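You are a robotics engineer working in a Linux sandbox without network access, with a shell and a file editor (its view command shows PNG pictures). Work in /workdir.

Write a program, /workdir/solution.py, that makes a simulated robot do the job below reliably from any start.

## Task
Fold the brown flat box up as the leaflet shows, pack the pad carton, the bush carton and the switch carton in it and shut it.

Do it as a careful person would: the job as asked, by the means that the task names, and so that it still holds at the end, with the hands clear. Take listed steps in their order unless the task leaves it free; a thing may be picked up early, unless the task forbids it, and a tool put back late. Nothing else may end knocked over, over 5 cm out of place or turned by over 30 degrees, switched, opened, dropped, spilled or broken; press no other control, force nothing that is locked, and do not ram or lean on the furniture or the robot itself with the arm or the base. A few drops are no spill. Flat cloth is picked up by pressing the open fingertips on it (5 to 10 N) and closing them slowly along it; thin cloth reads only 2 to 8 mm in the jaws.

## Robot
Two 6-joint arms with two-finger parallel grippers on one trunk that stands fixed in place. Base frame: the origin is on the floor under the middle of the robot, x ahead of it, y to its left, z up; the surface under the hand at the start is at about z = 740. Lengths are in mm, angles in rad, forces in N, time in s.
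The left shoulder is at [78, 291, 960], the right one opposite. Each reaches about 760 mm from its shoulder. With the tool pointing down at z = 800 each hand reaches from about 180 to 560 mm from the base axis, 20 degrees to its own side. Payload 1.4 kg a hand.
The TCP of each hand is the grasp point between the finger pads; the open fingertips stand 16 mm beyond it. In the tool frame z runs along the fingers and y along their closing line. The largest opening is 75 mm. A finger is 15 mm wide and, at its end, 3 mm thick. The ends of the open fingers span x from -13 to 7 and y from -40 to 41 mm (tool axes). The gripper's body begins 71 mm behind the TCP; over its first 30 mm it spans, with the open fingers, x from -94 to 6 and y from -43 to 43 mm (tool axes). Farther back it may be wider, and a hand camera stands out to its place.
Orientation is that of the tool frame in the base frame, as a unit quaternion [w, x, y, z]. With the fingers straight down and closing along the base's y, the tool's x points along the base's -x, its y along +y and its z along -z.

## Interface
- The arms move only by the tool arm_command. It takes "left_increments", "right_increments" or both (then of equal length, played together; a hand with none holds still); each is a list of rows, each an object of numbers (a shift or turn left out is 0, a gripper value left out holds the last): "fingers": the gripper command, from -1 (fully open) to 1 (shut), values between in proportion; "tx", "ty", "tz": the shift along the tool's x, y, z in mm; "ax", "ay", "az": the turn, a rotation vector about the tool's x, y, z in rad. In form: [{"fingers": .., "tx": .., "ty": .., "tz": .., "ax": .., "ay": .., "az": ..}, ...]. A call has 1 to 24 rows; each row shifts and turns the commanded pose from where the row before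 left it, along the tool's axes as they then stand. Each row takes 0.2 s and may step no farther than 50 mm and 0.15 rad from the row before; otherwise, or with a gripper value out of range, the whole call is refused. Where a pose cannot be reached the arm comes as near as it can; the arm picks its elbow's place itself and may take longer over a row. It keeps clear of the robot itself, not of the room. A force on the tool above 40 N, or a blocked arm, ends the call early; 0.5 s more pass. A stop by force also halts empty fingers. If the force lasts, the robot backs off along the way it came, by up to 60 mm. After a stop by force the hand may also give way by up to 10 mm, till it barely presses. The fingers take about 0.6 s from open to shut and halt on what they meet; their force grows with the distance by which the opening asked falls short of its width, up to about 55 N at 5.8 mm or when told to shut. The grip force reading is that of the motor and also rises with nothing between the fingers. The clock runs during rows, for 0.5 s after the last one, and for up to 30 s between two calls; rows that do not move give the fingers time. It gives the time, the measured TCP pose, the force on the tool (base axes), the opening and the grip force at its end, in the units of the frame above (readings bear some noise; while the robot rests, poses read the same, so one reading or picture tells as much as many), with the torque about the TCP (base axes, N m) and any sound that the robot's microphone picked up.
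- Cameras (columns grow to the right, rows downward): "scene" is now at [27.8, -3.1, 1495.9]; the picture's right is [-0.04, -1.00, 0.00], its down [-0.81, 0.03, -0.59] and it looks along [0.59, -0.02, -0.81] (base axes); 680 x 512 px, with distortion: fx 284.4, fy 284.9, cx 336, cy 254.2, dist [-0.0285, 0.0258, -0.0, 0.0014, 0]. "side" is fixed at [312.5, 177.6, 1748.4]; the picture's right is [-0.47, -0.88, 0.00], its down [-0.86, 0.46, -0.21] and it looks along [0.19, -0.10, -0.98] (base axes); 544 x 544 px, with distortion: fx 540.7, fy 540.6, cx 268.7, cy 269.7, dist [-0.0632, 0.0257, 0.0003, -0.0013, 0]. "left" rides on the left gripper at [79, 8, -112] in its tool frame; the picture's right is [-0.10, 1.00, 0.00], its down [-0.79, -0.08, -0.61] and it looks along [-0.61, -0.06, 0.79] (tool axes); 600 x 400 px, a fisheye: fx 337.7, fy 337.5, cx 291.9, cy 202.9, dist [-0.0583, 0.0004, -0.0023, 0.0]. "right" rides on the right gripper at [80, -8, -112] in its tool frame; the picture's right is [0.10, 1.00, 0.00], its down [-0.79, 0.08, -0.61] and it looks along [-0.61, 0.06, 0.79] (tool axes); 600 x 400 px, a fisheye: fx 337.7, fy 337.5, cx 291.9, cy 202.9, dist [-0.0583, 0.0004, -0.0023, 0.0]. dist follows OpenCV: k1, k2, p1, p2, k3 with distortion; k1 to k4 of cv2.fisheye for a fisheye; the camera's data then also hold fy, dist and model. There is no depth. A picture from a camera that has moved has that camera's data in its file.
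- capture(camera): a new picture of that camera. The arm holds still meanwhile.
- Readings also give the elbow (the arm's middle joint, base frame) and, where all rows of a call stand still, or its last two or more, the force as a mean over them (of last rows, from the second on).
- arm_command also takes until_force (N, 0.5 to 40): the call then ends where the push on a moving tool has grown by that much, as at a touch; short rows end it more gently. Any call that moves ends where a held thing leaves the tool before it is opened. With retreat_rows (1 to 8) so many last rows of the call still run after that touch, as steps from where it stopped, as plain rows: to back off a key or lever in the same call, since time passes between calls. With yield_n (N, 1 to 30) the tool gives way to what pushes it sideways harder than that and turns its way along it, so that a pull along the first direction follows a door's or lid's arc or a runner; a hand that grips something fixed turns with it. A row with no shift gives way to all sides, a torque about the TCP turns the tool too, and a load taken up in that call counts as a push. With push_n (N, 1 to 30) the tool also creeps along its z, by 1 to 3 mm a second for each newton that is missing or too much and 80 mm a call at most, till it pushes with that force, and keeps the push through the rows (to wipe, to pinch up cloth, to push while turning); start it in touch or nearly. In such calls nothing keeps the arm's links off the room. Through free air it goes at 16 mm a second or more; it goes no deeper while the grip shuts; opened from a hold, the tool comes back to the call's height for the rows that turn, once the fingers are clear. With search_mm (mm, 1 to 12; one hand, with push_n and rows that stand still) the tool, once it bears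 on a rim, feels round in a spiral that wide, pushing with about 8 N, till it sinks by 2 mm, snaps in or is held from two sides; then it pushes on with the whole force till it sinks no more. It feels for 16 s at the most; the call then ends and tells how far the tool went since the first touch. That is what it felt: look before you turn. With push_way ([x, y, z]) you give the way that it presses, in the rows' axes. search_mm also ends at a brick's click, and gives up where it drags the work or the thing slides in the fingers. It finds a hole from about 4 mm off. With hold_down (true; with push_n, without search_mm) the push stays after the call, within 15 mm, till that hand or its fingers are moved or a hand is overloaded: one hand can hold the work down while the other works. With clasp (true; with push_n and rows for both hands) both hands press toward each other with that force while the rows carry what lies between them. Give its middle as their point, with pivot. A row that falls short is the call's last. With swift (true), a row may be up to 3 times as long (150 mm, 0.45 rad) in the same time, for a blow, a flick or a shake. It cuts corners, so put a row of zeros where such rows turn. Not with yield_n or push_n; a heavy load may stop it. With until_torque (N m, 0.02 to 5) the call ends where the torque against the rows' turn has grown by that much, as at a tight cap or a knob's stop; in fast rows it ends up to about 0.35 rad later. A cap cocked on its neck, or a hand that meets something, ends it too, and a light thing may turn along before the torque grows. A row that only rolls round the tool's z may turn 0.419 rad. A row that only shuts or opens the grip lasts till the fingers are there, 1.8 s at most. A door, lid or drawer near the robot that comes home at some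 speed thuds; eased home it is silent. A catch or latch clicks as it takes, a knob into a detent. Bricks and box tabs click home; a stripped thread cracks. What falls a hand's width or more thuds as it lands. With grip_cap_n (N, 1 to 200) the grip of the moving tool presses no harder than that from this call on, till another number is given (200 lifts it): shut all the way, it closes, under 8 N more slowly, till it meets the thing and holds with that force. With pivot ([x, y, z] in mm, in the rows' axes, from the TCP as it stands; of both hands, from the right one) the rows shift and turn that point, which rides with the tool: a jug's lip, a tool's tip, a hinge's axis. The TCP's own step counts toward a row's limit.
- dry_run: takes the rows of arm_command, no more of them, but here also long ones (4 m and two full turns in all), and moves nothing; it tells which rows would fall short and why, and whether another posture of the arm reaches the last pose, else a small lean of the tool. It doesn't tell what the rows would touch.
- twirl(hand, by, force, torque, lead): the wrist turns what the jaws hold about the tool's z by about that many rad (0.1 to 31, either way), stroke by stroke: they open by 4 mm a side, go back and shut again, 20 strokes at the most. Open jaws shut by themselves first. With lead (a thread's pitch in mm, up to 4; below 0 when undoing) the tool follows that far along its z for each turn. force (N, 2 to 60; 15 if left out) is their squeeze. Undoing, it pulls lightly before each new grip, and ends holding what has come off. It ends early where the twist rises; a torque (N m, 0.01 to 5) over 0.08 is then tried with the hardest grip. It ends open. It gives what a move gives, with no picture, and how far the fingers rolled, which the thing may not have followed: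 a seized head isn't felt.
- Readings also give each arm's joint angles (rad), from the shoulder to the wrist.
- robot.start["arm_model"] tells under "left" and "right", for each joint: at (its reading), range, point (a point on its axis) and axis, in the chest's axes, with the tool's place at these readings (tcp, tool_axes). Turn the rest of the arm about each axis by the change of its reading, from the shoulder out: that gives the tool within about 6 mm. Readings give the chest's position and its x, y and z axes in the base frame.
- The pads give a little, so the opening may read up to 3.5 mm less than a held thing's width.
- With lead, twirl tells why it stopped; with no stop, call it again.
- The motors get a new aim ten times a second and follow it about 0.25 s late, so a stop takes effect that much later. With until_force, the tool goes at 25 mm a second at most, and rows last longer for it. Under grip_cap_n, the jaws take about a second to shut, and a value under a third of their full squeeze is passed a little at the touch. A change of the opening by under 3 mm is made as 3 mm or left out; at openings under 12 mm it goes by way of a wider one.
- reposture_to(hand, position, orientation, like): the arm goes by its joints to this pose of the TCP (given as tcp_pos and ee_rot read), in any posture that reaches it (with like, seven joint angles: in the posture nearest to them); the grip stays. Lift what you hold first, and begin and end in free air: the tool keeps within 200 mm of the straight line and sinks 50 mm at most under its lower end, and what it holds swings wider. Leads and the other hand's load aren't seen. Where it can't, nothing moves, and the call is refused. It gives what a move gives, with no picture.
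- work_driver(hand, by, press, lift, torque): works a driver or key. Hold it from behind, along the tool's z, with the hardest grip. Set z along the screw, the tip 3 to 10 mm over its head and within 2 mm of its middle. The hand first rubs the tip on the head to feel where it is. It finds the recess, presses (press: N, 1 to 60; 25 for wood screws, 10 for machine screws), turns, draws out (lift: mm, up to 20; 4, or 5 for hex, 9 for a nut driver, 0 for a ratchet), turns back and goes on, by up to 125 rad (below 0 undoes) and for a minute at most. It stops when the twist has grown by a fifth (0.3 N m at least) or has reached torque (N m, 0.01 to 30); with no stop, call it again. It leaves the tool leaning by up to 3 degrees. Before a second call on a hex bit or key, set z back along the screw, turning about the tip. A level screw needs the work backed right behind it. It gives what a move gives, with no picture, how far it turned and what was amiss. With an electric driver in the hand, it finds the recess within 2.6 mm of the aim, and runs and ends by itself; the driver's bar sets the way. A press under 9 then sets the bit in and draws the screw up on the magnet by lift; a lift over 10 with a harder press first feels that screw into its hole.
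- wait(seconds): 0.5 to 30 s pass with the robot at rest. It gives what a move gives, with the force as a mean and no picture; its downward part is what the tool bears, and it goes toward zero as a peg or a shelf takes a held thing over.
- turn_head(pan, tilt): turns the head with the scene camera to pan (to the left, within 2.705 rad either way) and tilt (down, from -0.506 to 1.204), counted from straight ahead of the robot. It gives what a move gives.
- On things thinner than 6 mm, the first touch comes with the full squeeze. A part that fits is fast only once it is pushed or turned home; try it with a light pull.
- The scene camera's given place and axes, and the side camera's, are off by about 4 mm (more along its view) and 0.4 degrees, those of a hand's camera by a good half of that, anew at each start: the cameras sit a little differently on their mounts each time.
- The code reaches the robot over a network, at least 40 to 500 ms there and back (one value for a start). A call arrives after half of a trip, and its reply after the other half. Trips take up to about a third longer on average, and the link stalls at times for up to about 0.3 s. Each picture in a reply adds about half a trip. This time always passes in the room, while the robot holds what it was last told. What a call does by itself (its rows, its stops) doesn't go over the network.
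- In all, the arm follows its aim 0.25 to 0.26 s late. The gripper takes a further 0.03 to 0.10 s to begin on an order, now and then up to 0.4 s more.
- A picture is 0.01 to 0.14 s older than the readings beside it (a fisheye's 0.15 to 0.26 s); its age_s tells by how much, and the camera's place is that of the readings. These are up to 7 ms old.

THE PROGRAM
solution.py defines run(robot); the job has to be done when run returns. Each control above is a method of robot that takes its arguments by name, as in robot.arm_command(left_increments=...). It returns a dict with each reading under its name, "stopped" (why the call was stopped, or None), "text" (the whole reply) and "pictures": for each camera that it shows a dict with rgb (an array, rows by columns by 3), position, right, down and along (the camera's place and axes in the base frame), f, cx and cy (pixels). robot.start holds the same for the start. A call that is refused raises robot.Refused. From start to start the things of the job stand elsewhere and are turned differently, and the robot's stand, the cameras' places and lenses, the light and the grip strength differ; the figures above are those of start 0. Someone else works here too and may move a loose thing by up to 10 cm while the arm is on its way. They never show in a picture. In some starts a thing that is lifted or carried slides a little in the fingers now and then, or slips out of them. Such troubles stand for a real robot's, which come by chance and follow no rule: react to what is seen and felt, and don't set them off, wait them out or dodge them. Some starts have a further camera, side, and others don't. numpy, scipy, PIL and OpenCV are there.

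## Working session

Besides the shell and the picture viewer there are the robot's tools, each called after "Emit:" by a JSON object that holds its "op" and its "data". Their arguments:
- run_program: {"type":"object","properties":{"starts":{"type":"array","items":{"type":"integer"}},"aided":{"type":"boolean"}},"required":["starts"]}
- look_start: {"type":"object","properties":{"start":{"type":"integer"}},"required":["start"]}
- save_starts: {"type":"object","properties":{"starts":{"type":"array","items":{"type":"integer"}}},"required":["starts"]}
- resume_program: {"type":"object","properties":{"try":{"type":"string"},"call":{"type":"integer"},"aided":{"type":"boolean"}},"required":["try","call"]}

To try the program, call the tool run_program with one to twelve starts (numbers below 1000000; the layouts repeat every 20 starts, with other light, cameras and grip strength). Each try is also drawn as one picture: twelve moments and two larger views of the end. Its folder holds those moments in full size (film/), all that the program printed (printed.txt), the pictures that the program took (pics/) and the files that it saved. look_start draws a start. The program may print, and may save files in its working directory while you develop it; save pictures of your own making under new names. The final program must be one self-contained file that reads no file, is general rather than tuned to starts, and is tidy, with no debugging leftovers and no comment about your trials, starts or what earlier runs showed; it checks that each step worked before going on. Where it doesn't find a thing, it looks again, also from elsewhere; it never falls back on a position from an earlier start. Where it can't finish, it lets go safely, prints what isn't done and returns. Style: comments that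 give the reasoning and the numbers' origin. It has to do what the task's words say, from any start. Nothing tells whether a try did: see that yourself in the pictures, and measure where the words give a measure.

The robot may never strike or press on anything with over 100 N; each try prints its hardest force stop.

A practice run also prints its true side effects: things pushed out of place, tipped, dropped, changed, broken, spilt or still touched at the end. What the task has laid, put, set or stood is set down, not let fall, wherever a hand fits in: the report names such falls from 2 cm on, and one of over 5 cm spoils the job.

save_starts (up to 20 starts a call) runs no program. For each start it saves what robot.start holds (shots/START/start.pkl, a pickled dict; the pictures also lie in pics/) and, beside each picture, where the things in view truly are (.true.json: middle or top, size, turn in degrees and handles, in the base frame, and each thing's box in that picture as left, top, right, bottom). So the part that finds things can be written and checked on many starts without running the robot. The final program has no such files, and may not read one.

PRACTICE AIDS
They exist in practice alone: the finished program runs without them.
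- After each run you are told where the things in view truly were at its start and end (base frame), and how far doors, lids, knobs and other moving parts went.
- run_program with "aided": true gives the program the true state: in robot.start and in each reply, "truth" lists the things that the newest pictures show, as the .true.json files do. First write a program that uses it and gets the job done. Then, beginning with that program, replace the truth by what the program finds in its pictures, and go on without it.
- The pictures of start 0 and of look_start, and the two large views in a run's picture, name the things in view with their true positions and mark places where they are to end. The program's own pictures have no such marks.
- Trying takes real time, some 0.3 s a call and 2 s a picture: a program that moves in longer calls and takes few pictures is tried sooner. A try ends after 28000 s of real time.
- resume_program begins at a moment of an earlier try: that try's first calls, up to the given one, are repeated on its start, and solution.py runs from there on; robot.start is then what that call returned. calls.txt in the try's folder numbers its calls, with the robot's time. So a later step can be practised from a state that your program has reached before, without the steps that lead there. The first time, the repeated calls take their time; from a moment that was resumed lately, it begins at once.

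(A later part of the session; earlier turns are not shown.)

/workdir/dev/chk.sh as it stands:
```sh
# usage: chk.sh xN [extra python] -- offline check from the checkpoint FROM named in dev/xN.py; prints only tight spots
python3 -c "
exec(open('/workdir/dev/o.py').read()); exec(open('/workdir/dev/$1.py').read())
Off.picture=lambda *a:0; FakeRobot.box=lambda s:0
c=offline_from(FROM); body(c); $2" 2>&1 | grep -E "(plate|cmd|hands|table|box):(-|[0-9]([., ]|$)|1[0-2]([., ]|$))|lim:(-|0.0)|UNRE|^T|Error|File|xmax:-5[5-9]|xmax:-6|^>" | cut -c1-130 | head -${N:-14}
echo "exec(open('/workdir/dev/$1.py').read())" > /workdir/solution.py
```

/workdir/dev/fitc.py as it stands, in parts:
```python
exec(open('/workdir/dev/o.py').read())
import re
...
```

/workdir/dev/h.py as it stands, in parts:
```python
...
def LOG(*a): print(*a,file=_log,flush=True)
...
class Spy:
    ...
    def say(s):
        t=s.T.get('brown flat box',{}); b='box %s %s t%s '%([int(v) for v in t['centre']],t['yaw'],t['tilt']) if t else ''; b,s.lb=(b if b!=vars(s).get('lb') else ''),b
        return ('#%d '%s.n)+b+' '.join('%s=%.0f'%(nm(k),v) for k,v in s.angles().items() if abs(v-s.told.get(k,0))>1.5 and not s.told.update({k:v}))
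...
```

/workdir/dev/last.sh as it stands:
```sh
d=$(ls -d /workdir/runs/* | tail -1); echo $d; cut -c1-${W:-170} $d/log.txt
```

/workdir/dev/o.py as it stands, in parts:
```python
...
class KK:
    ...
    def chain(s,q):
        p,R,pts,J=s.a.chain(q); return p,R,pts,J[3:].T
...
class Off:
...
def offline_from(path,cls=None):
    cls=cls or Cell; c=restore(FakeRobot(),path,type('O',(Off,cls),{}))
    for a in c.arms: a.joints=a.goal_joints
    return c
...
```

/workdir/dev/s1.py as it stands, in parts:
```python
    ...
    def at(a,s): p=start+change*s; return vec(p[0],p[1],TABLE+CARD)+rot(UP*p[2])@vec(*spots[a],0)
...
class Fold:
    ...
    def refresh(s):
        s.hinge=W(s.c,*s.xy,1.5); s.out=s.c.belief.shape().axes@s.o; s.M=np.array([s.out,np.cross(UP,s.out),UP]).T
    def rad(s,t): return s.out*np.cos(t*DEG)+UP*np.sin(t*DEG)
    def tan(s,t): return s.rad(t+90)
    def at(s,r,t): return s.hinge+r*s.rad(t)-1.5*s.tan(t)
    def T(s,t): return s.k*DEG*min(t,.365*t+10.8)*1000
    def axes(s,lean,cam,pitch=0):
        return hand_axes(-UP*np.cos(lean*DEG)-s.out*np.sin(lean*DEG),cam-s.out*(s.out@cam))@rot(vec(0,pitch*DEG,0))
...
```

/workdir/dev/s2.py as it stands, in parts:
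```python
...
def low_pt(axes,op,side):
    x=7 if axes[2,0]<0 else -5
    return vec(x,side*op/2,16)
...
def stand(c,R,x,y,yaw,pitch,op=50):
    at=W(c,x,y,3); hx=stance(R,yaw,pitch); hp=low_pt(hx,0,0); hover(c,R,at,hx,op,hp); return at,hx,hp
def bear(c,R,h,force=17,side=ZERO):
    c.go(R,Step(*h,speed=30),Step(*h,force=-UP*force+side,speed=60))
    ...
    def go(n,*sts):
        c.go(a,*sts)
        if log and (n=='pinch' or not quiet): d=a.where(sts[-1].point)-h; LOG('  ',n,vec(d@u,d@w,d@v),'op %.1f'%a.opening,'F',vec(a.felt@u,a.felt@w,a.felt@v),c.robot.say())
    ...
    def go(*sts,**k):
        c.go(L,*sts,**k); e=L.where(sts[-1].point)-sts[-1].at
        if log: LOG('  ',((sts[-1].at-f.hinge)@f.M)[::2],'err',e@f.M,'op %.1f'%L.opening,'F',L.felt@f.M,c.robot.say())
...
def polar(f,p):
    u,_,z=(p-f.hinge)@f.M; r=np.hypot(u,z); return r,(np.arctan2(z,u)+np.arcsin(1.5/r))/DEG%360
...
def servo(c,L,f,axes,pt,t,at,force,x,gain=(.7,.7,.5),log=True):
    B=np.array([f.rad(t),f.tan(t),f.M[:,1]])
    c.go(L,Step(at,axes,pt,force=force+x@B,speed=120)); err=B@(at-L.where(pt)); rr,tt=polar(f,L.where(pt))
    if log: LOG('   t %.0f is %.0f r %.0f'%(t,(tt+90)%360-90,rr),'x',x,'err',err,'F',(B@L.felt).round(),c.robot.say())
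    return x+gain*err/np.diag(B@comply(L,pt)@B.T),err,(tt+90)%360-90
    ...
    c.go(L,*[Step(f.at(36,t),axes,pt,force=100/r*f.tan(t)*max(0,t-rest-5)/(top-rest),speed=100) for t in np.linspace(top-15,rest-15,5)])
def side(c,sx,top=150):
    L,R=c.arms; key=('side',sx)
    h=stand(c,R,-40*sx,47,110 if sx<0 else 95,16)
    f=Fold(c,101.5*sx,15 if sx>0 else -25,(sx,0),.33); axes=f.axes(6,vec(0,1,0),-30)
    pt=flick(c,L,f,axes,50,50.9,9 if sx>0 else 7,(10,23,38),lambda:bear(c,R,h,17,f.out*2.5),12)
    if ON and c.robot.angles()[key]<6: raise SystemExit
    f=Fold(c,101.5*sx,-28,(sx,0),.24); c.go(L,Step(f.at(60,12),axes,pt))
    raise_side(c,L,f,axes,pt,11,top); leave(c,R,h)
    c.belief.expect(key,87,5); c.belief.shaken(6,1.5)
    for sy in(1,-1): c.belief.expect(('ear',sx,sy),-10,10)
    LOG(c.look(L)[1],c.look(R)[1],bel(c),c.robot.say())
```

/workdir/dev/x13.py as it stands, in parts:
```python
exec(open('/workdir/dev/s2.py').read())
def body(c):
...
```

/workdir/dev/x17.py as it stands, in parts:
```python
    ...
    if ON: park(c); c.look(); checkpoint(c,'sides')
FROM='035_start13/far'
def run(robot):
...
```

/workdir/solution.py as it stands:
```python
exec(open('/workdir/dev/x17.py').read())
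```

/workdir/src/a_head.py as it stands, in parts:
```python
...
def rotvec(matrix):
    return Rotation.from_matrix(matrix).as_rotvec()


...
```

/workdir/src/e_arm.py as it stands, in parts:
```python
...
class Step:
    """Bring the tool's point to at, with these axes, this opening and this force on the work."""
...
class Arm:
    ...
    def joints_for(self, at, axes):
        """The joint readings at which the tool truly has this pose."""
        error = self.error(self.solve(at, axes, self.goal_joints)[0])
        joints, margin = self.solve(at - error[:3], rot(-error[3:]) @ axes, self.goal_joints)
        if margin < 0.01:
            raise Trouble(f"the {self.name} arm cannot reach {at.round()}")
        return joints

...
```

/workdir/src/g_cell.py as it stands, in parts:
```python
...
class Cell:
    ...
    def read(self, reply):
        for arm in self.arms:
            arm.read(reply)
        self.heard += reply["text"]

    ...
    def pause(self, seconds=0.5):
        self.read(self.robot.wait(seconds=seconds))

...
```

Emit:
{"op": "resume_program", "data": {"try": "035_start13", "call": 52, "aided": true}}

```text
start 13: the program ran to its end; ended at 124 s after 26 calls; force stops 0; side effects: kit box is still touched; kit box left side is still touched; picture: runs/060_start13/film.png
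truly, at the start (base frame, mm): brown flat box middle [374.0, 34.0, 741.0], turned 172.0 degrees; pad carton middle [377.0, 341.0, 748.0], turned -11.0 degrees; brown flat box inside top [374.0, 32.0, 743.0], turned 172.0 degrees; bush carton middle [601.0, -307.0, 750.0], turned 54.0 degrees; switch carton middle [410.0, -372.0, 751.0], turned -56.0 degrees; brown flat box lid flap middle [335.0, -240.0, 741.0], turned to 0.0 degrees (shut 90.0, open 0.0); brown flat box lid middle [348.0, -153.0, 741.0], turned to -0.0 degrees (shut 90.0, open 0.0); brown flat box right side middle [248.0, 52.0, 741.0], turned to 0.0 degrees (shut 90.0, open 0.0); brown flat box right lid wing middle [232.0, -140.0, 741.0], turned to 0.0 degrees (shut 90.0, open 0.0); brown flat box right front ear middle [262.0, 148.0, 741.0], turned to -0.0 degrees (shut 90.0, open 0.0); brown flat box left lid wing middle [462.0, -173.0, 741.0], turned to 0.0 degrees (shut 90.0, open 0.0); brown flat box right back ear middle [235.0, -44.0, 741.0], turned to 0.0 degrees (shut 90.0, open 0.0); brown flat box back wall middle [360.0, -62.0, 741.0], turned to -0.0 degrees (shut 90.0, open 0.0); brown flat box front wall middle [388.0, 130.0, 741.0], turned to -0.0 degrees (shut 90.0, open 0.0); brown flat box wall top middle [392.0, 159.0, 741.0], turned to -0.0 degrees (shut 90.0, open 0.0); brown flat box inner wall middle [396.0, 187.0, 741.0], turned to -0.0 degrees (shut 90.0, open 0.0)
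truly, at the end (base frame, mm): brown flat box middle [348.0, 29.0, 742.0], turned 180.0 degrees; pad carton middle [377.0, 341.0, 748.0], turned -11.0 degrees; brown flat box inside top [348.0, 27.0, 743.0], turned 180.0 degrees; bush carton middle [601.0, -307.0, 750.0], turned 54.0 degrees; switch carton middle [410.0, -372.0, 751.0], turned -56.0 degrees; brown flat box left side middle [448.0, 29.0, 767.0], turned to 93.2 degrees (shut 90.0, open 0.0); brown flat box back wall middle [347.0, -69.0, 742.0], turned to 0.0 degrees (shut 90.0, open 0.0); brown flat box left front ear middle [448.0, 126.0, 767.0], turned to 0.2 degrees (shut 90.0, open 0.0); brown flat box right side middle [220.0, 29.0, 742.0], turned to 0.1 degrees (shut 90.0, open 0.0); brown flat box right back ear middle [220.0, -68.0, 742.0], turned to 0.1 degrees (shut 90.0, open 0.0); brown flat box front wall middle [348.0, 126.0, 742.0], turned to -0.0 degrees (shut 90.0, open 0.0); brown flat box left back ear middle [447.0, -68.0, 767.0], turned to 0.2 degrees (shut 90.0, open 0.0); brown flat box wall top middle [348.0, 155.0, 742.0], turned to -0.1 degrees (shut 90.0, open 0.0); brown flat box lid middle [347.0, -161.0, 742.0], turned to -0.0 degrees (shut 90.0, open 0.0); brown flat box inner wall middle [348.0, 183.0, 742.0], turned to 0.1 degrees (shut 90.0, open 0.0); brown flat box right front ear middle [221.0, 126.0, 742.0], turned to 0.0 degrees (shut 90.0, open 0.0)
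truly, parts that move: brown flat box lid flap turns from 90 (shut) to 0 (open) degrees: 0 at the start, 0 to 0 on the way, -0 at the end; brown flat box lid turns from 90 (shut) to 0 (open) degrees: -0 at the start, -0.1 to -0 on the way, -0 at the end; brown flat box right side turns from 90 (shut) to 0 (open) degrees: 0 at the start, 0 to 0.1 on the way, 0.1 at the end; brown flat box right lid wing turns from 90 (shut) to 0 (open) degrees: 0 at the start, 0 to 0.2 on the way, 0.2 at the end; brown flat box right front ear turns from 90 (shut) to 0 (open) degrees: -0 at the start, -0 to -0 on the way, 0 at the end; brown flat box left lid wing turns from 90 (shut) to 0 (open) degrees: 0 at the start, 0 to 0.2 on the way, 0.2 at the end; brown flat box right back ear turns from 90 (shut) to 0 (open) degrees: 0 at the start, 0 to 0.1 on the way, 0.1 at the end; brown flat box back wall turns from 90 (shut) to 0 (open) degrees: -0 at the start, -0 to 0.1 on the way, 0 at the end
```

```bash
cd /workdir && sh dev/last.sh
```

```text
/workdir/runs/060_start13
   touch z -0.4 lag 1.6 F [1.3 1.3 7.8] -> -0.4
   H [52.8  0.4 -0.1] F [6.3 0.3 2.7] #58 box [360, 28, 741] 178.0 t0 
   t 10 is 5 r 53 x [0. 1. 0.] err [-1.4  4.5 -0.8] F [ 9. -3.  1.] #59 s-=4
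   t 23 is 19 r 53 x [ 0.  2. -0.] err [-1.5  3.5 -1.8] F [11. -7. -0.] #60 s-=18
   t 38 is 34 r 52 x [ 0.   2.9 -0.1] err [-1.   3.4 -2.5] F [10. -7. -1.] #61 box [359, 29, 741] 179.0 t0 s-=33
   t 38 is 35 r 52 x [ 0.   3.7 -0.3] err [-0.6  2.6 -2.9] F [ 8. -6.  2.] #62 
   down [57.6  3.1  8.4] F [-5.4  1.3 -0.2] #63 s-=11
   on [47.8 -3.7 -0.8] F [3.5 0.6 0.8] #65 
   t 80 is 62 r 40 x [0. 0. 0.] err [-6.9 12.4  3.8] F [ 2. -6. -1.] #69 s-=65
   t 82 is 66 r 39 x [-0.6  1.1  0.2] err [-6.4 10.7  4.1] F [ 4. -5.  0.] #70 s-=69
   t 86 is 78 r 39 x [-1.2  2.   0.3] err [-7.6  5.9  4.2] F [ 6. -3.  0.] #71 s-=79
   t 98 is 119 r 31 x [-2.1  2.5  0.5] err [  1.5 -11.3   2. ] F [-0. -3. -1.] #72 s-=120
   t 139 is 134 r 32 x [-1.8  1.7  0.6] err [6.9 2.4 1.8] F [-2. -7. -2.] #73 s-=135
   t 142 is 136 r 32 x [-0.9  2.1  0.7] err [7.4 3.8 2.4] F [-0. -9. -1.] #74 s-=136 e-+=-3 e--=-4
   t 144 is 137 r 32 x [-0.1  2.7  0.8] err [7.5 3.5 2.5] F [ 1. -7. -0.] #75 e-+=-6 e--=-6
   t 145 is 136 r 32 x [0.8 3.4 0.9] err [7.8 4.8 3.2] F [-3. -9. -1.] #76 s-=139 e-+=-8 e--=-8
   t 144 is 136 r 32 x [1.6 3.5 1.1] err [7.9 4.6 3.3] F [-3. -8. -1.] #77 
   ! 78 stopped in row 1 (left hand): the arm was blocked (hand on something outside); the commanded pose is now the measured one
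tring>", line 168, in servo
  File "/workdir/src/g_cell.py", line 56, in go
    self.move({arm: steps}, **options)
    ~~~~~~~~~^^^^^^^^^^^^^^^^^^^^^^^^^
  File "/workdir/src/g_cell.py", line 49, in move
    raise Trouble(reply["stopped"] or "out of reach")
<run_path>.Trouble: stopped in row 1 (left hand): the arm was blocked (hand on something outside); the commanded pose is now the measured one
```

```bash
cd /workdir && python3 - <<'E' 2>&1 | grep '^>'
exec(open('/workdir/dev/o.py').read()); exec(open('/workdir/dev/s2.py').read())
Off.verbose=False
c=offline_from('035_start13/far'); L,R=c.arms
def rep(n,a):
    q=a.commanded_joints-a.joints; p0,R0=a.chain(a.joints)[:2]; p1,R1=a.command
    print('>',n,(q*1000).round(),'pos %.0f ang %.3f'%(np.linalg.norm(p1-p0),np.linalg.norm(rotvec(R0.T@R1))),'off',(p1-p0).round())
h=stand(c,R,40,47,110,16); bear(c,R,h,17); rep('hold far',R)
f=Fold(c,-101.5,-28,(-1,0),.24); axes=f.axes(6,vec(0,1,0),-30); pt=low_pt(axes,50,np.sign(axes[:,1]@f.out))
c.go(L,Step(f.at(51,38),axes,pt,50,force=-f.rad(38)*7+f.tan(38)*5.6)); rep('flick ok',L)
c.go(L,Step(f.at(39,144),axes,pt,50,force=f.tan(144)*8.2+f.rad(144)*1.6+f.M[:,1]*1.1)); L.joints=L.joints_for(f.at(32,136)-axes@pt,axes); rep('060 ok',L)
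c.go(L,Step(f.at(39,144),axes,pt,50,force=f.tan(144)*8.2+f.rad(144)*2.5+f.M[:,1]*1.3)); L.joints=L.joints_for(f.at(32,136)-axes@pt,axes); rep('060 blocked',L)
c.go(L,Step(f.at(37,150),axes,pt,50,force=f.tan(150)*6.9-f.rad(150))); L.joints=L.joints_for(f.at(39,145)-axes@pt,axes); rep('041 ok',L)
c.belief.mean[0]=389; f.refresh()
c.go(L,Step(f.at(33,156),axes,pt,50,force=f.tan(156)*12.5+f.rad(156)*1.5)); L.joints=L.joints_for(f.at(31,148)-axes@pt,axes);rep('057 ok',L)
c.go(L,Step(f.at(33,156),axes,pt,50,force=f.tan(156)*13.2+f.rad(156)*1.6)); L.joints=L.joints_for(f.at(31,148)-axes@pt,axes);rep('057 blocked',L)
h=stand(c,R,-40,47,95,16); bear(c,R,h,17); rep('hold near',R)
f=Fold(c,101.5,-28,(1,0),.24); axes=f.axes(6,vec(0,1,0),-30); pt=low_pt(axes,50,np.sign(axes[:,1]@f.out))
c.go(L,Step(f.at(33,157),axes,pt,50,force=f.tan(157)*16.4-f.rad(157)*1.2)); rep('056 ok',L)
E
```

```text
> hold far [  2.  88.  50.  24. 158.  12.] pos 71 ang 0.228 off [-27. -46. -47.]
> flick ok [ 34.  29.  28. 221. -76.  40.] pos 75 ang 0.309 off [-74.   5.  -7.]
> 060 ok [ 30.  15. 112. 160. -10.  60.] pos 91 ang 0.318 off [-83.  29. -23.]
> 060 blocked [ 31.  14. 114. 197. -26.  64.] pos 100 ang 0.359 off [-93.  31. -20.]
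> 041 ok [14. 64. 51. 73. -2. 27.] pos 61 ang 0.201 off [-48.  19. -34.]
> 057 ok [ 24.  90.  92. 197. -16.  43.] pos 112 ang 0.402 off [-97.  35. -44.]
> 057 blocked [ 28.  95. 114. 209. -17.  54.] pos 125 ang 0.446 off [-109.   39.  -47.]
> hold near [  2. 107.  61.  48. 151.  12.] pos 92 ang 0.266 off [-45. -47. -65.]
> 056 ok [-14.  48.  29. -37. 129. -32.] pos 37 ang 0.139 off [  7.  29. -22.]
```

```bash
cd /workdir && cat >> dev/s2.py <<'E'
def raise_side(c,L,f,axes,pt,t0,top,log=True):
    d=min(12,f.at(51,t0)[2]-TABLE-1.5)
    where=lambda t:f.at(51,t)+axes[:,2]*np.interp(t,(25,70),(d,14))
    def force(t):
        eps=25-max(0,t-30)*.4
        return 90/np.interp(t,(65,80),(51,45))/np.sin((t+eps)*DEG)*f.rad(180-eps)
    c.go(L,Step(where(t0)+f.out*7,axes,pt,speed=40),Step(where(t0),axes,pt,force=force(t0),speed=40))
    x=vec(0,.5,0)
    for t in(30,48,66,84): x,err,tt=servo(c,L,f,axes,pt,t,where(t),force(t),x,(0,.6,0),log)
    r=np.clip(polar(f,L.where(pt))[0],30,38)
    for t in(102,120,137): x,err,tt=servo(c,L,f,axes,pt,t,f.at(r,t),f.tan(t)*95/r,x*(0,1,0),(0,.6,0),log)
    for T in range(220,660,70):
        t=max(t+.7,tt+1); x,err,tt=servo(c,L,f,axes,pt,t,f.at(r,t),f.tan(tt+12)*T/r,ZERO,log=log)
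        if tt>top: break
    c.pause(12); LOG('   held',polar(f,L.where(pt)),c.robot.say())
    c.go(L,Step(f.at(r,t),axes,pt,force=f.tan(t)*100/r),*[Step(f.at(r,t),axes,pt,force=100/r*f.tan(t)*max(0,t-90)/60,speed=100) for t in np.linspace(135,72,5)],Step(f.at(35,70)+f.out*5+UP*50,axes,pt))
E
sed -i 's/def side(c,sx,top=150)/def side(c,sx,top=148)/; s/bear(c,R,h,17,f.out\*2.5),12)/bear(c,R,h,17,f.out*2.5),12,log=sx>0)/' dev/s2.py; sh dev/chk.sh x17
```

```text
   22 servo lead:-100,l hands:24.9,tail-,cam cmd:10
   23 servo lead:-112,l hands:24.6,tail-,cam cmd:6
   24 servo lead:-123,l hands:24.4,tail-,cam cmd:6
   30 hover lim:0.13,r hands:35.3,body,cam box:12.4,mid+,e-+
   33 bear lim:0.13,r lead:-105,r box:9.2,mid+,s-
   56 leave lim:0.14,r box:9.2,mid+,s-
```

Emit:
{"op": "resume_program", "data": {"try": "035_start13", "call": 52, "aided": true}}

```text
start 13: the program ran to its end; ended at 209 s after 73 calls; force stops 0; side effects: none; picture: runs/061_start13/film.png
truly, at the start (base frame, mm): brown flat box middle [374.0, 34.0, 741.0], turned 172.0 degrees; pad carton middle [377.0, 341.0, 748.0], turned -11.0 degrees; brown flat box inside top [374.0, 32.0, 743.0], turned 172.0 degrees; bush carton middle [601.0, -307.0, 750.0], turned 54.0 degrees; switch carton middle [410.0, -372.0, 751.0], turned -56.0 degrees; brown flat box lid flap middle [335.0, -240.0, 741.0], turned to 0.0 degrees (shut 90.0, open 0.0); brown flat box lid middle [348.0, -153.0, 741.0], turned to -0.0 degrees (shut 90.0, open 0.0); brown flat box right side middle [248.0, 52.0, 741.0], turned to 0.0 degrees (shut 90.0, open 0.0); brown flat box right lid wing middle [232.0, -140.0, 741.0], turned to 0.0 degrees (shut 90.0, open 0.0); brown flat box right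 front ear middle [262.0, 148.0, 741.0], turned to -0.0 degrees (shut 90.0, open 0.0); brown flat box left lid wing middle [462.0, -173.0, 741.0], turned to 0.0 degrees (shut 90.0, open 0.0); brown flat box right back ear middle [235.0, -44.0, 741.0], turned to 0.0 degrees (shut 90.0, open 0.0); brown flat box back wall middle [360.0, -62.0, 741.0], turned to -0.0 degrees (shut 90.0, open 0.0); brown flat box front wall middle [388.0, 130.0, 741.0], turned to -0.0 degrees (shut 90.0, open 0.0); brown flat box wall top middle [392.0, 159.0, 741.0], turned to -0.0 degrees (shut 90.0, open 0.0); brown flat box inner wall middle [396.0, 187.0, 741.0], turned to -0.0 degrees (shut 90.0, open 0.0)
truly, at the end (base frame, mm): brown flat box middle [387.0, 30.0, 742.0], turned 180.0 degrees; pad carton middle [377.0, 341.0, 748.0], turned -11.0 degrees; brown flat box inside top [387.0, 28.0, 743.0], turned 180.0 degrees; bush carton middle [601.0, -307.0, 750.0], turned 54.0 degrees; switch carton middle [410.0, -372.0, 751.0], turned -56.0 degrees; brown flat box lid flap middle [385.0, -247.0, 742.0], turned to -0.0 degrees (shut 90.0, open 0.0); brown flat box inner wall middle [388.0, 185.0, 742.0], turned to 0.1 degrees (shut 90.0, open 0.0); brown flat box right lid wing middle [269.0, -161.0, 742.0], turned to 0.2 degrees (shut 90.0, open 0.0); brown flat box wall top middle [388.0, 156.0, 742.0], turned to -0.1 degrees (shut 90.0, open 0.0); brown flat box right front ear middle [271.0, 124.0, 768.0], turned to -32.7 degrees (shut 90.0, open 0.0); brown flat box lid middle [386.0, -159.0, 742.0], turned to -0.1 degrees (shut 90.0, open 0.0); brown flat box front wall middle [388.0, 127.0, 742.0], turned to 0.0 degrees (shut 90.0, open 0.0); brown flat box left lid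 wing middle [502.0, -163.0, 742.0], turned to 0.2 degrees (shut 90.0, open 0.0); brown flat box right back ear middle [270.0, -61.0, 768.0], turned to -32.7 degrees (shut 90.0, open 0.0); brown flat box left front ear middle [507.0, 118.0, 769.0], turned to -44.3 degrees (shut 90.0, open 0.0); brown flat box back wall middle [386.0, -67.0, 742.0], turned to 0.0 degrees (shut 90.0, open 0.0)
truly, parts that move: brown flat box lid flap turns from 90 (shut) to 0 (open) degrees: 0 at the start, -0.1 to 0 on the way, -0 at the end; brown flat box lid turns from 90 (shut) to 0 (open) degrees: -0 at the start, -0.1 to -0 on the way, -0.1 at the end; brown flat box right side turns from 90 (shut) to 0 (open) degrees: 0 at the start, 0 to 155.6 on the way, 92.5 at the end; brown flat box right lid wing turns from 90 (shut) to 0 (open) degrees: 0 at the start, 0 to 0.2 on the way, 0.2 at the end; brown flat box right front ear turns from 90 (shut) to 0 (open) degrees: -0 at the start, -61.4 to -0 on the way, -32.7 at the end; brown flat box left lid wing turns from 90 (shut) to 0 (open) degrees: 0 at the start, 0 to 0.2 on the way, 0.2 at the end; brown flat box right back ear turns from 90 (shut) to 0 (open) degrees: 0 at the start, -61.3 to 0.1 on the way, -32.7 at the end; brown flat box back wall turns from 90 (shut) to 0 (open) degrees: -0 at the start, -0 to 0.2 on the way, 0 at the end
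```

```bash
cd /workdir && sh dev/last.sh
```

```text
/workdir/runs/061_start13
   touch z -0.4 lag 1.6 F [0.1 0.4 5.4] -> -0.3
   H [53.1  1.  -0.1] F [5.9 1.4 2.1] #58 box [360, 28, 741] 178.0 t0 
   down [58.4  2.4  8.7] F [-1.6  0.3 -0.3] #63 box [359, 29, 741] 179.0 t0 s-=11
   t 30 is 17 r 46 x [0.  0.5 0. ] err [ 1.6  3.8 -0.4] F [ 4. -4. -0.] #66 s-=25
   t 48 is 33 r 45 x [0.  1.2 0. ] err [ 0.5  5.9 -1.4] F [ 4. -7. -0.] #67 s-=39
   t 66 is 55 r 43 x [0.  2.1 0. ] err [-2.1  4.6 -2.2] F [ 3. -8. -0.] #68 s-=59
   t 84 is 85 r 39 x [0.  2.6 0. ] err [-0.6 -1.1 -0.7] F [ 2. -8.  0.] #69 s-=86
   t 102 is 115 r 38 x [0.  2.5 0. ] err [ 0.4 -8.7  5.5] F [-0. -4. -1.] #70 s-=116
   t 120 is 133 r 39 x [0. 2. 0.] err [-0.2 -8.8  5.6] F [-3. -6. -1.] #71 s-=135
   t 137 is 136 r 39 x [0.  1.4 0. ] err [-0.7  0.9  5.8] F [ 1. -7. -1.] #72 e-+=-2 e--=-2
   t 138 is 137 r 39 x [0. 0. 0.] err [-0.7  0.6  5.8] F [ 2. -7.  0.] #73 s-=137 e-+=-5 e--=-5
   t 138 is 138 r 39 x [0. 0. 0.] err [-0.8  0.5  6.3] F [  3. -10.  -0.] #74 s-=140 e-+=-9 e--=-9
   t 139 is 140 r 39 x [0. 0. 0.] err [-0.6 -0.3  6.6] F [ 3. -9. -0.] #75 s-=142 e-+=-15 e--=-15
   t 141 is 143 r 39 x [0. 0. 0.] err [-0.9 -1.3  6.2] F [  3. -12.  -1.] #76 e-+=-19 e--=-19
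   t 144 is 145 r 39 x [0. 0. 0.] err [-0.8 -1.1  6.3] F [  3. -15.  -2.] #77 s-=146 e-+=-26 e--=-26
   t 146 is 147 r 39 x [0. 0. 0.] err [-0.5 -0.5  6.6] F [  2. -17.  -1.] #78 s-=149 e-+=-34 e--=-34
   t 148 is 152 r 38 x [0. 0. 0.] err [-0.3 -2.6  6.7] F [  2. -17.  -1.] #79 s-=155 e-+=-55 e--=-55
   held (np.float64(38.25031638116258), np.float64(157.45925451745535)) #80 s-=161 e-+=-78 e--=-78
(115, 151) (0, 189) belief [356.8  29.6 179.1] s-=88 e-+=-10 e--=-11 #84 box [359, 29, 742] 179.0 t0 s-=96 e-+=-44 e--=-44
   drag [12.1 -1.5 -0. ] [12.6  0.4 -0. ]
   drag [ 3.3 -1.7 -0. ] [ 3.4  0.4 -0. ]
   touch z 1.3 lag 3.3 F [-1.5  4.  10.9] -> -0.2
   H [50.4 -6.4 -2.1] F [ 9.6  0.1 -1.6] #98 box [386, 29, 741] 180.0 t0 
   t 10 is 5 r 50 x [0. 1. 0.] err [1.1 4.7 6.8] F [ 7. -5. -1.] #99 s+=6
   t 23 is 17 r 50 x [0.  2.1 0.4] err [1.  4.9 7.7] F [ 8. -7. -1.] #100 s+=19
   t 38 is 34 r 49 x [0.  3.  0.8] err [1.8 3.7 7.6] F [ 9. -7. -2.] #101 s+=35
   t 38 is 36 r 49 x [0.  3.4 1.2] err [1.8 1.7 7.8] F [ 9. -6. -5.] #102 box [387, 29, 741] 180.0 t0 s+=38
   down [62.2 -4.   7.8] F [-0.7  1.1 -1.1] #103 s+=15
   t 30 is 23 r 47 x [0.  0.5 0. ] err [ 0.5 -0.4 -1.6] F [-0. -4. -0.] #106 s+=29
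   t 48 is 35 r 46 x [0.  0.5 0. ] err [-1.   4.1 -0.2] F [-1. -4.  1.] #107 s+=40
   t 66 is 48 r 45 x [0.  0.8 0. ] err [-2.1 10.3  1.2] F [ 1. -5.  1.] #108 s+=52
   t 84 is 79 r 42 x [0.  1.5 0. ] err [-3.2  3.7  1.2] F [ 2. -6. -2.] #109 s+=80
   t 102 is 107 r 42 x [0.  1.8 0. ] err [-3.7 -3.3 -5.4] F [-0. -5.  0.] #110 box [387, 30, 741] 180.0 t0 s+=107
   t 120 is 123 r 42 x [0.  1.5 0. ] err [-4.5 -2.5 -5.5] F [-1. -4.  2.] #111 s+=123
   t 137 is 137 r 43 x [0.  1.2 0. ] err [-5.  -0.1 -6.3] F [-1. -7. -1.] #112 s+=136 e++=-2 e+-=-2
   t 138 is 138 r 43 x [0. 0. 0.] err [-5.4 -0.2 -6.4] F [ 1. -6.  0.] #113 e++=-4 e+-=-4
   t 139 is 140 r 44 x [0. 0. 0.] err [-5.5 -0.2 -6.4] F [-1. -8.  0.] #114 s+=139 e++=-8 e+-=-8
   t 141 is 142 r 44 x [0. 0. 0.] err [-5.5 -1.  -6.7] F [ 0. -9.  0.] #115 s+=141 e++=-12 e+-=-12
   t 143 is 144 r 44 x [0. 0. 0.] err [-5.7 -0.9 -6.9] F [  1. -12.   1.] #116 s+=143 e++=-17 e+-=-17
   t 145 is 145 r 44 x [0. 0. 0.] err [-6.  -0.3 -7.1] F [  2. -12.   1.] #117 s+=145 e++=-22 e+-=-22
   t 146 is 149 r 44 x [0. 0. 0.] err [-6.  -1.8 -7.4] F [  1. -15.  -0.] #118 s+=148 e++=-30 e+-=-30
   held (np.float64(44.27317637853933), np.float64(155.99391956158652)) #119 s+=156 e++=-61 e+-=-61
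(0, 210) (0, 138) belief [386.1  32.  180.4] s+=87 e++=-10 e+-=-10 s-=88 e-+=-10 e--=-11 #123 box [387, 30, 742] 180.0 t0 s+=92 e++=-33 e+-=-33
CHECKPOINT sides call 125 t None
```

```bash
cd /workdir && ls && ls dev src && wc -l src/* dev/*.py
```

```text
dev
log.txt
pics
runs
shots
solution.py
src
start0
tab.py
tab2.py
dev:
base.py
bot.py
bot2.py
bound.pkl
bound2.pkl
cal4.pkl
camlib.py
chk.sh
e1.py
e10.py
e11.py
e12.py
e2.py
e3.py
e4.py
e5.py
e6.py
e7.py
e8.py
e9.py
errm.py
errm2.py
fake.py
fit0.py
fitc.py
fitc2.py
geo.py
grip.py
h.py
kin.py
last.sh
lib.py
mkcal.py
mont.py
o.py
off.py
ortho.py
plot.py
rect.py
s1.py
s2.py
sh.py
spheres.pkl
stiff.py
t.py
x1.py
x10.py
x11.py
x12.py
x13.py
x14.py
x15.py
x16.py
x17.py
x18.py
x2.py
x3.py
x4.py
x5.py
x6.py
x7.py
x8.py
x9.py

src:
a_head.py
b_camera.py
c_box.py
d_belief.py
e_arm.py
f_find.py
g_cell.py
    49 src/a_head.py
    66 src/b_camera.py
   165 src/c_box.py
   102 src/d_belief.py
   197 src/e_arm.py
    38 src/f_find.py
    73 src/g_cell.py
    37 dev/base.py
    78 dev/bot.py
    51 dev/bot2.py
    40 dev/camlib.py
    18 dev/e1.py
    45 dev/e10.py
    28 dev/e11.py
    13 dev/e12.py
    25 dev/e2.py
    16 dev/e3.py
    25 dev/e4.py
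    23 dev/e5.py
    25 dev/e6.py
    19 dev/e7.py
    26 dev/e8.py
    36 dev/e9.py
    28 dev/errm.py
    43 dev/errm2.py
     3 dev/fake.py
    77 dev/fit0.py
    22 dev/fitc.py
    21 dev/fitc2.py
    84 dev/geo.py
    29 dev/grip.py
    53 dev/h.py
    30 dev/kin.py
    28 dev/lib.py
     2 dev/mkcal.py
    11 dev/mont.py
   109 dev/o.py
     6 dev/off.py
    19 dev/ortho.py
    15 dev/plot.py
    13 dev/rect.py
   118 dev/s1.py
   221 dev/s2.py
     7 dev/sh.py
    22 dev/stiff.py
    12 dev/t.py
    17 dev/x1.py
    49 dev/x10.py
    27 dev/x11.py
    42 dev/x12.py
    28 dev/x13.py
    12 dev/x14.py
    10 dev/x15.py
    12 dev/x16.py
     8 dev/x17.py
    11 dev/x18.py
    16 dev/x2.py
    30 dev/x3.py
    32 dev/x4.py
    26 dev/x5.py
    16 dev/x6.py
    16 dev/x7.py
    21 dev/x8.py
    11 dev/x9.py
  2552 total
```

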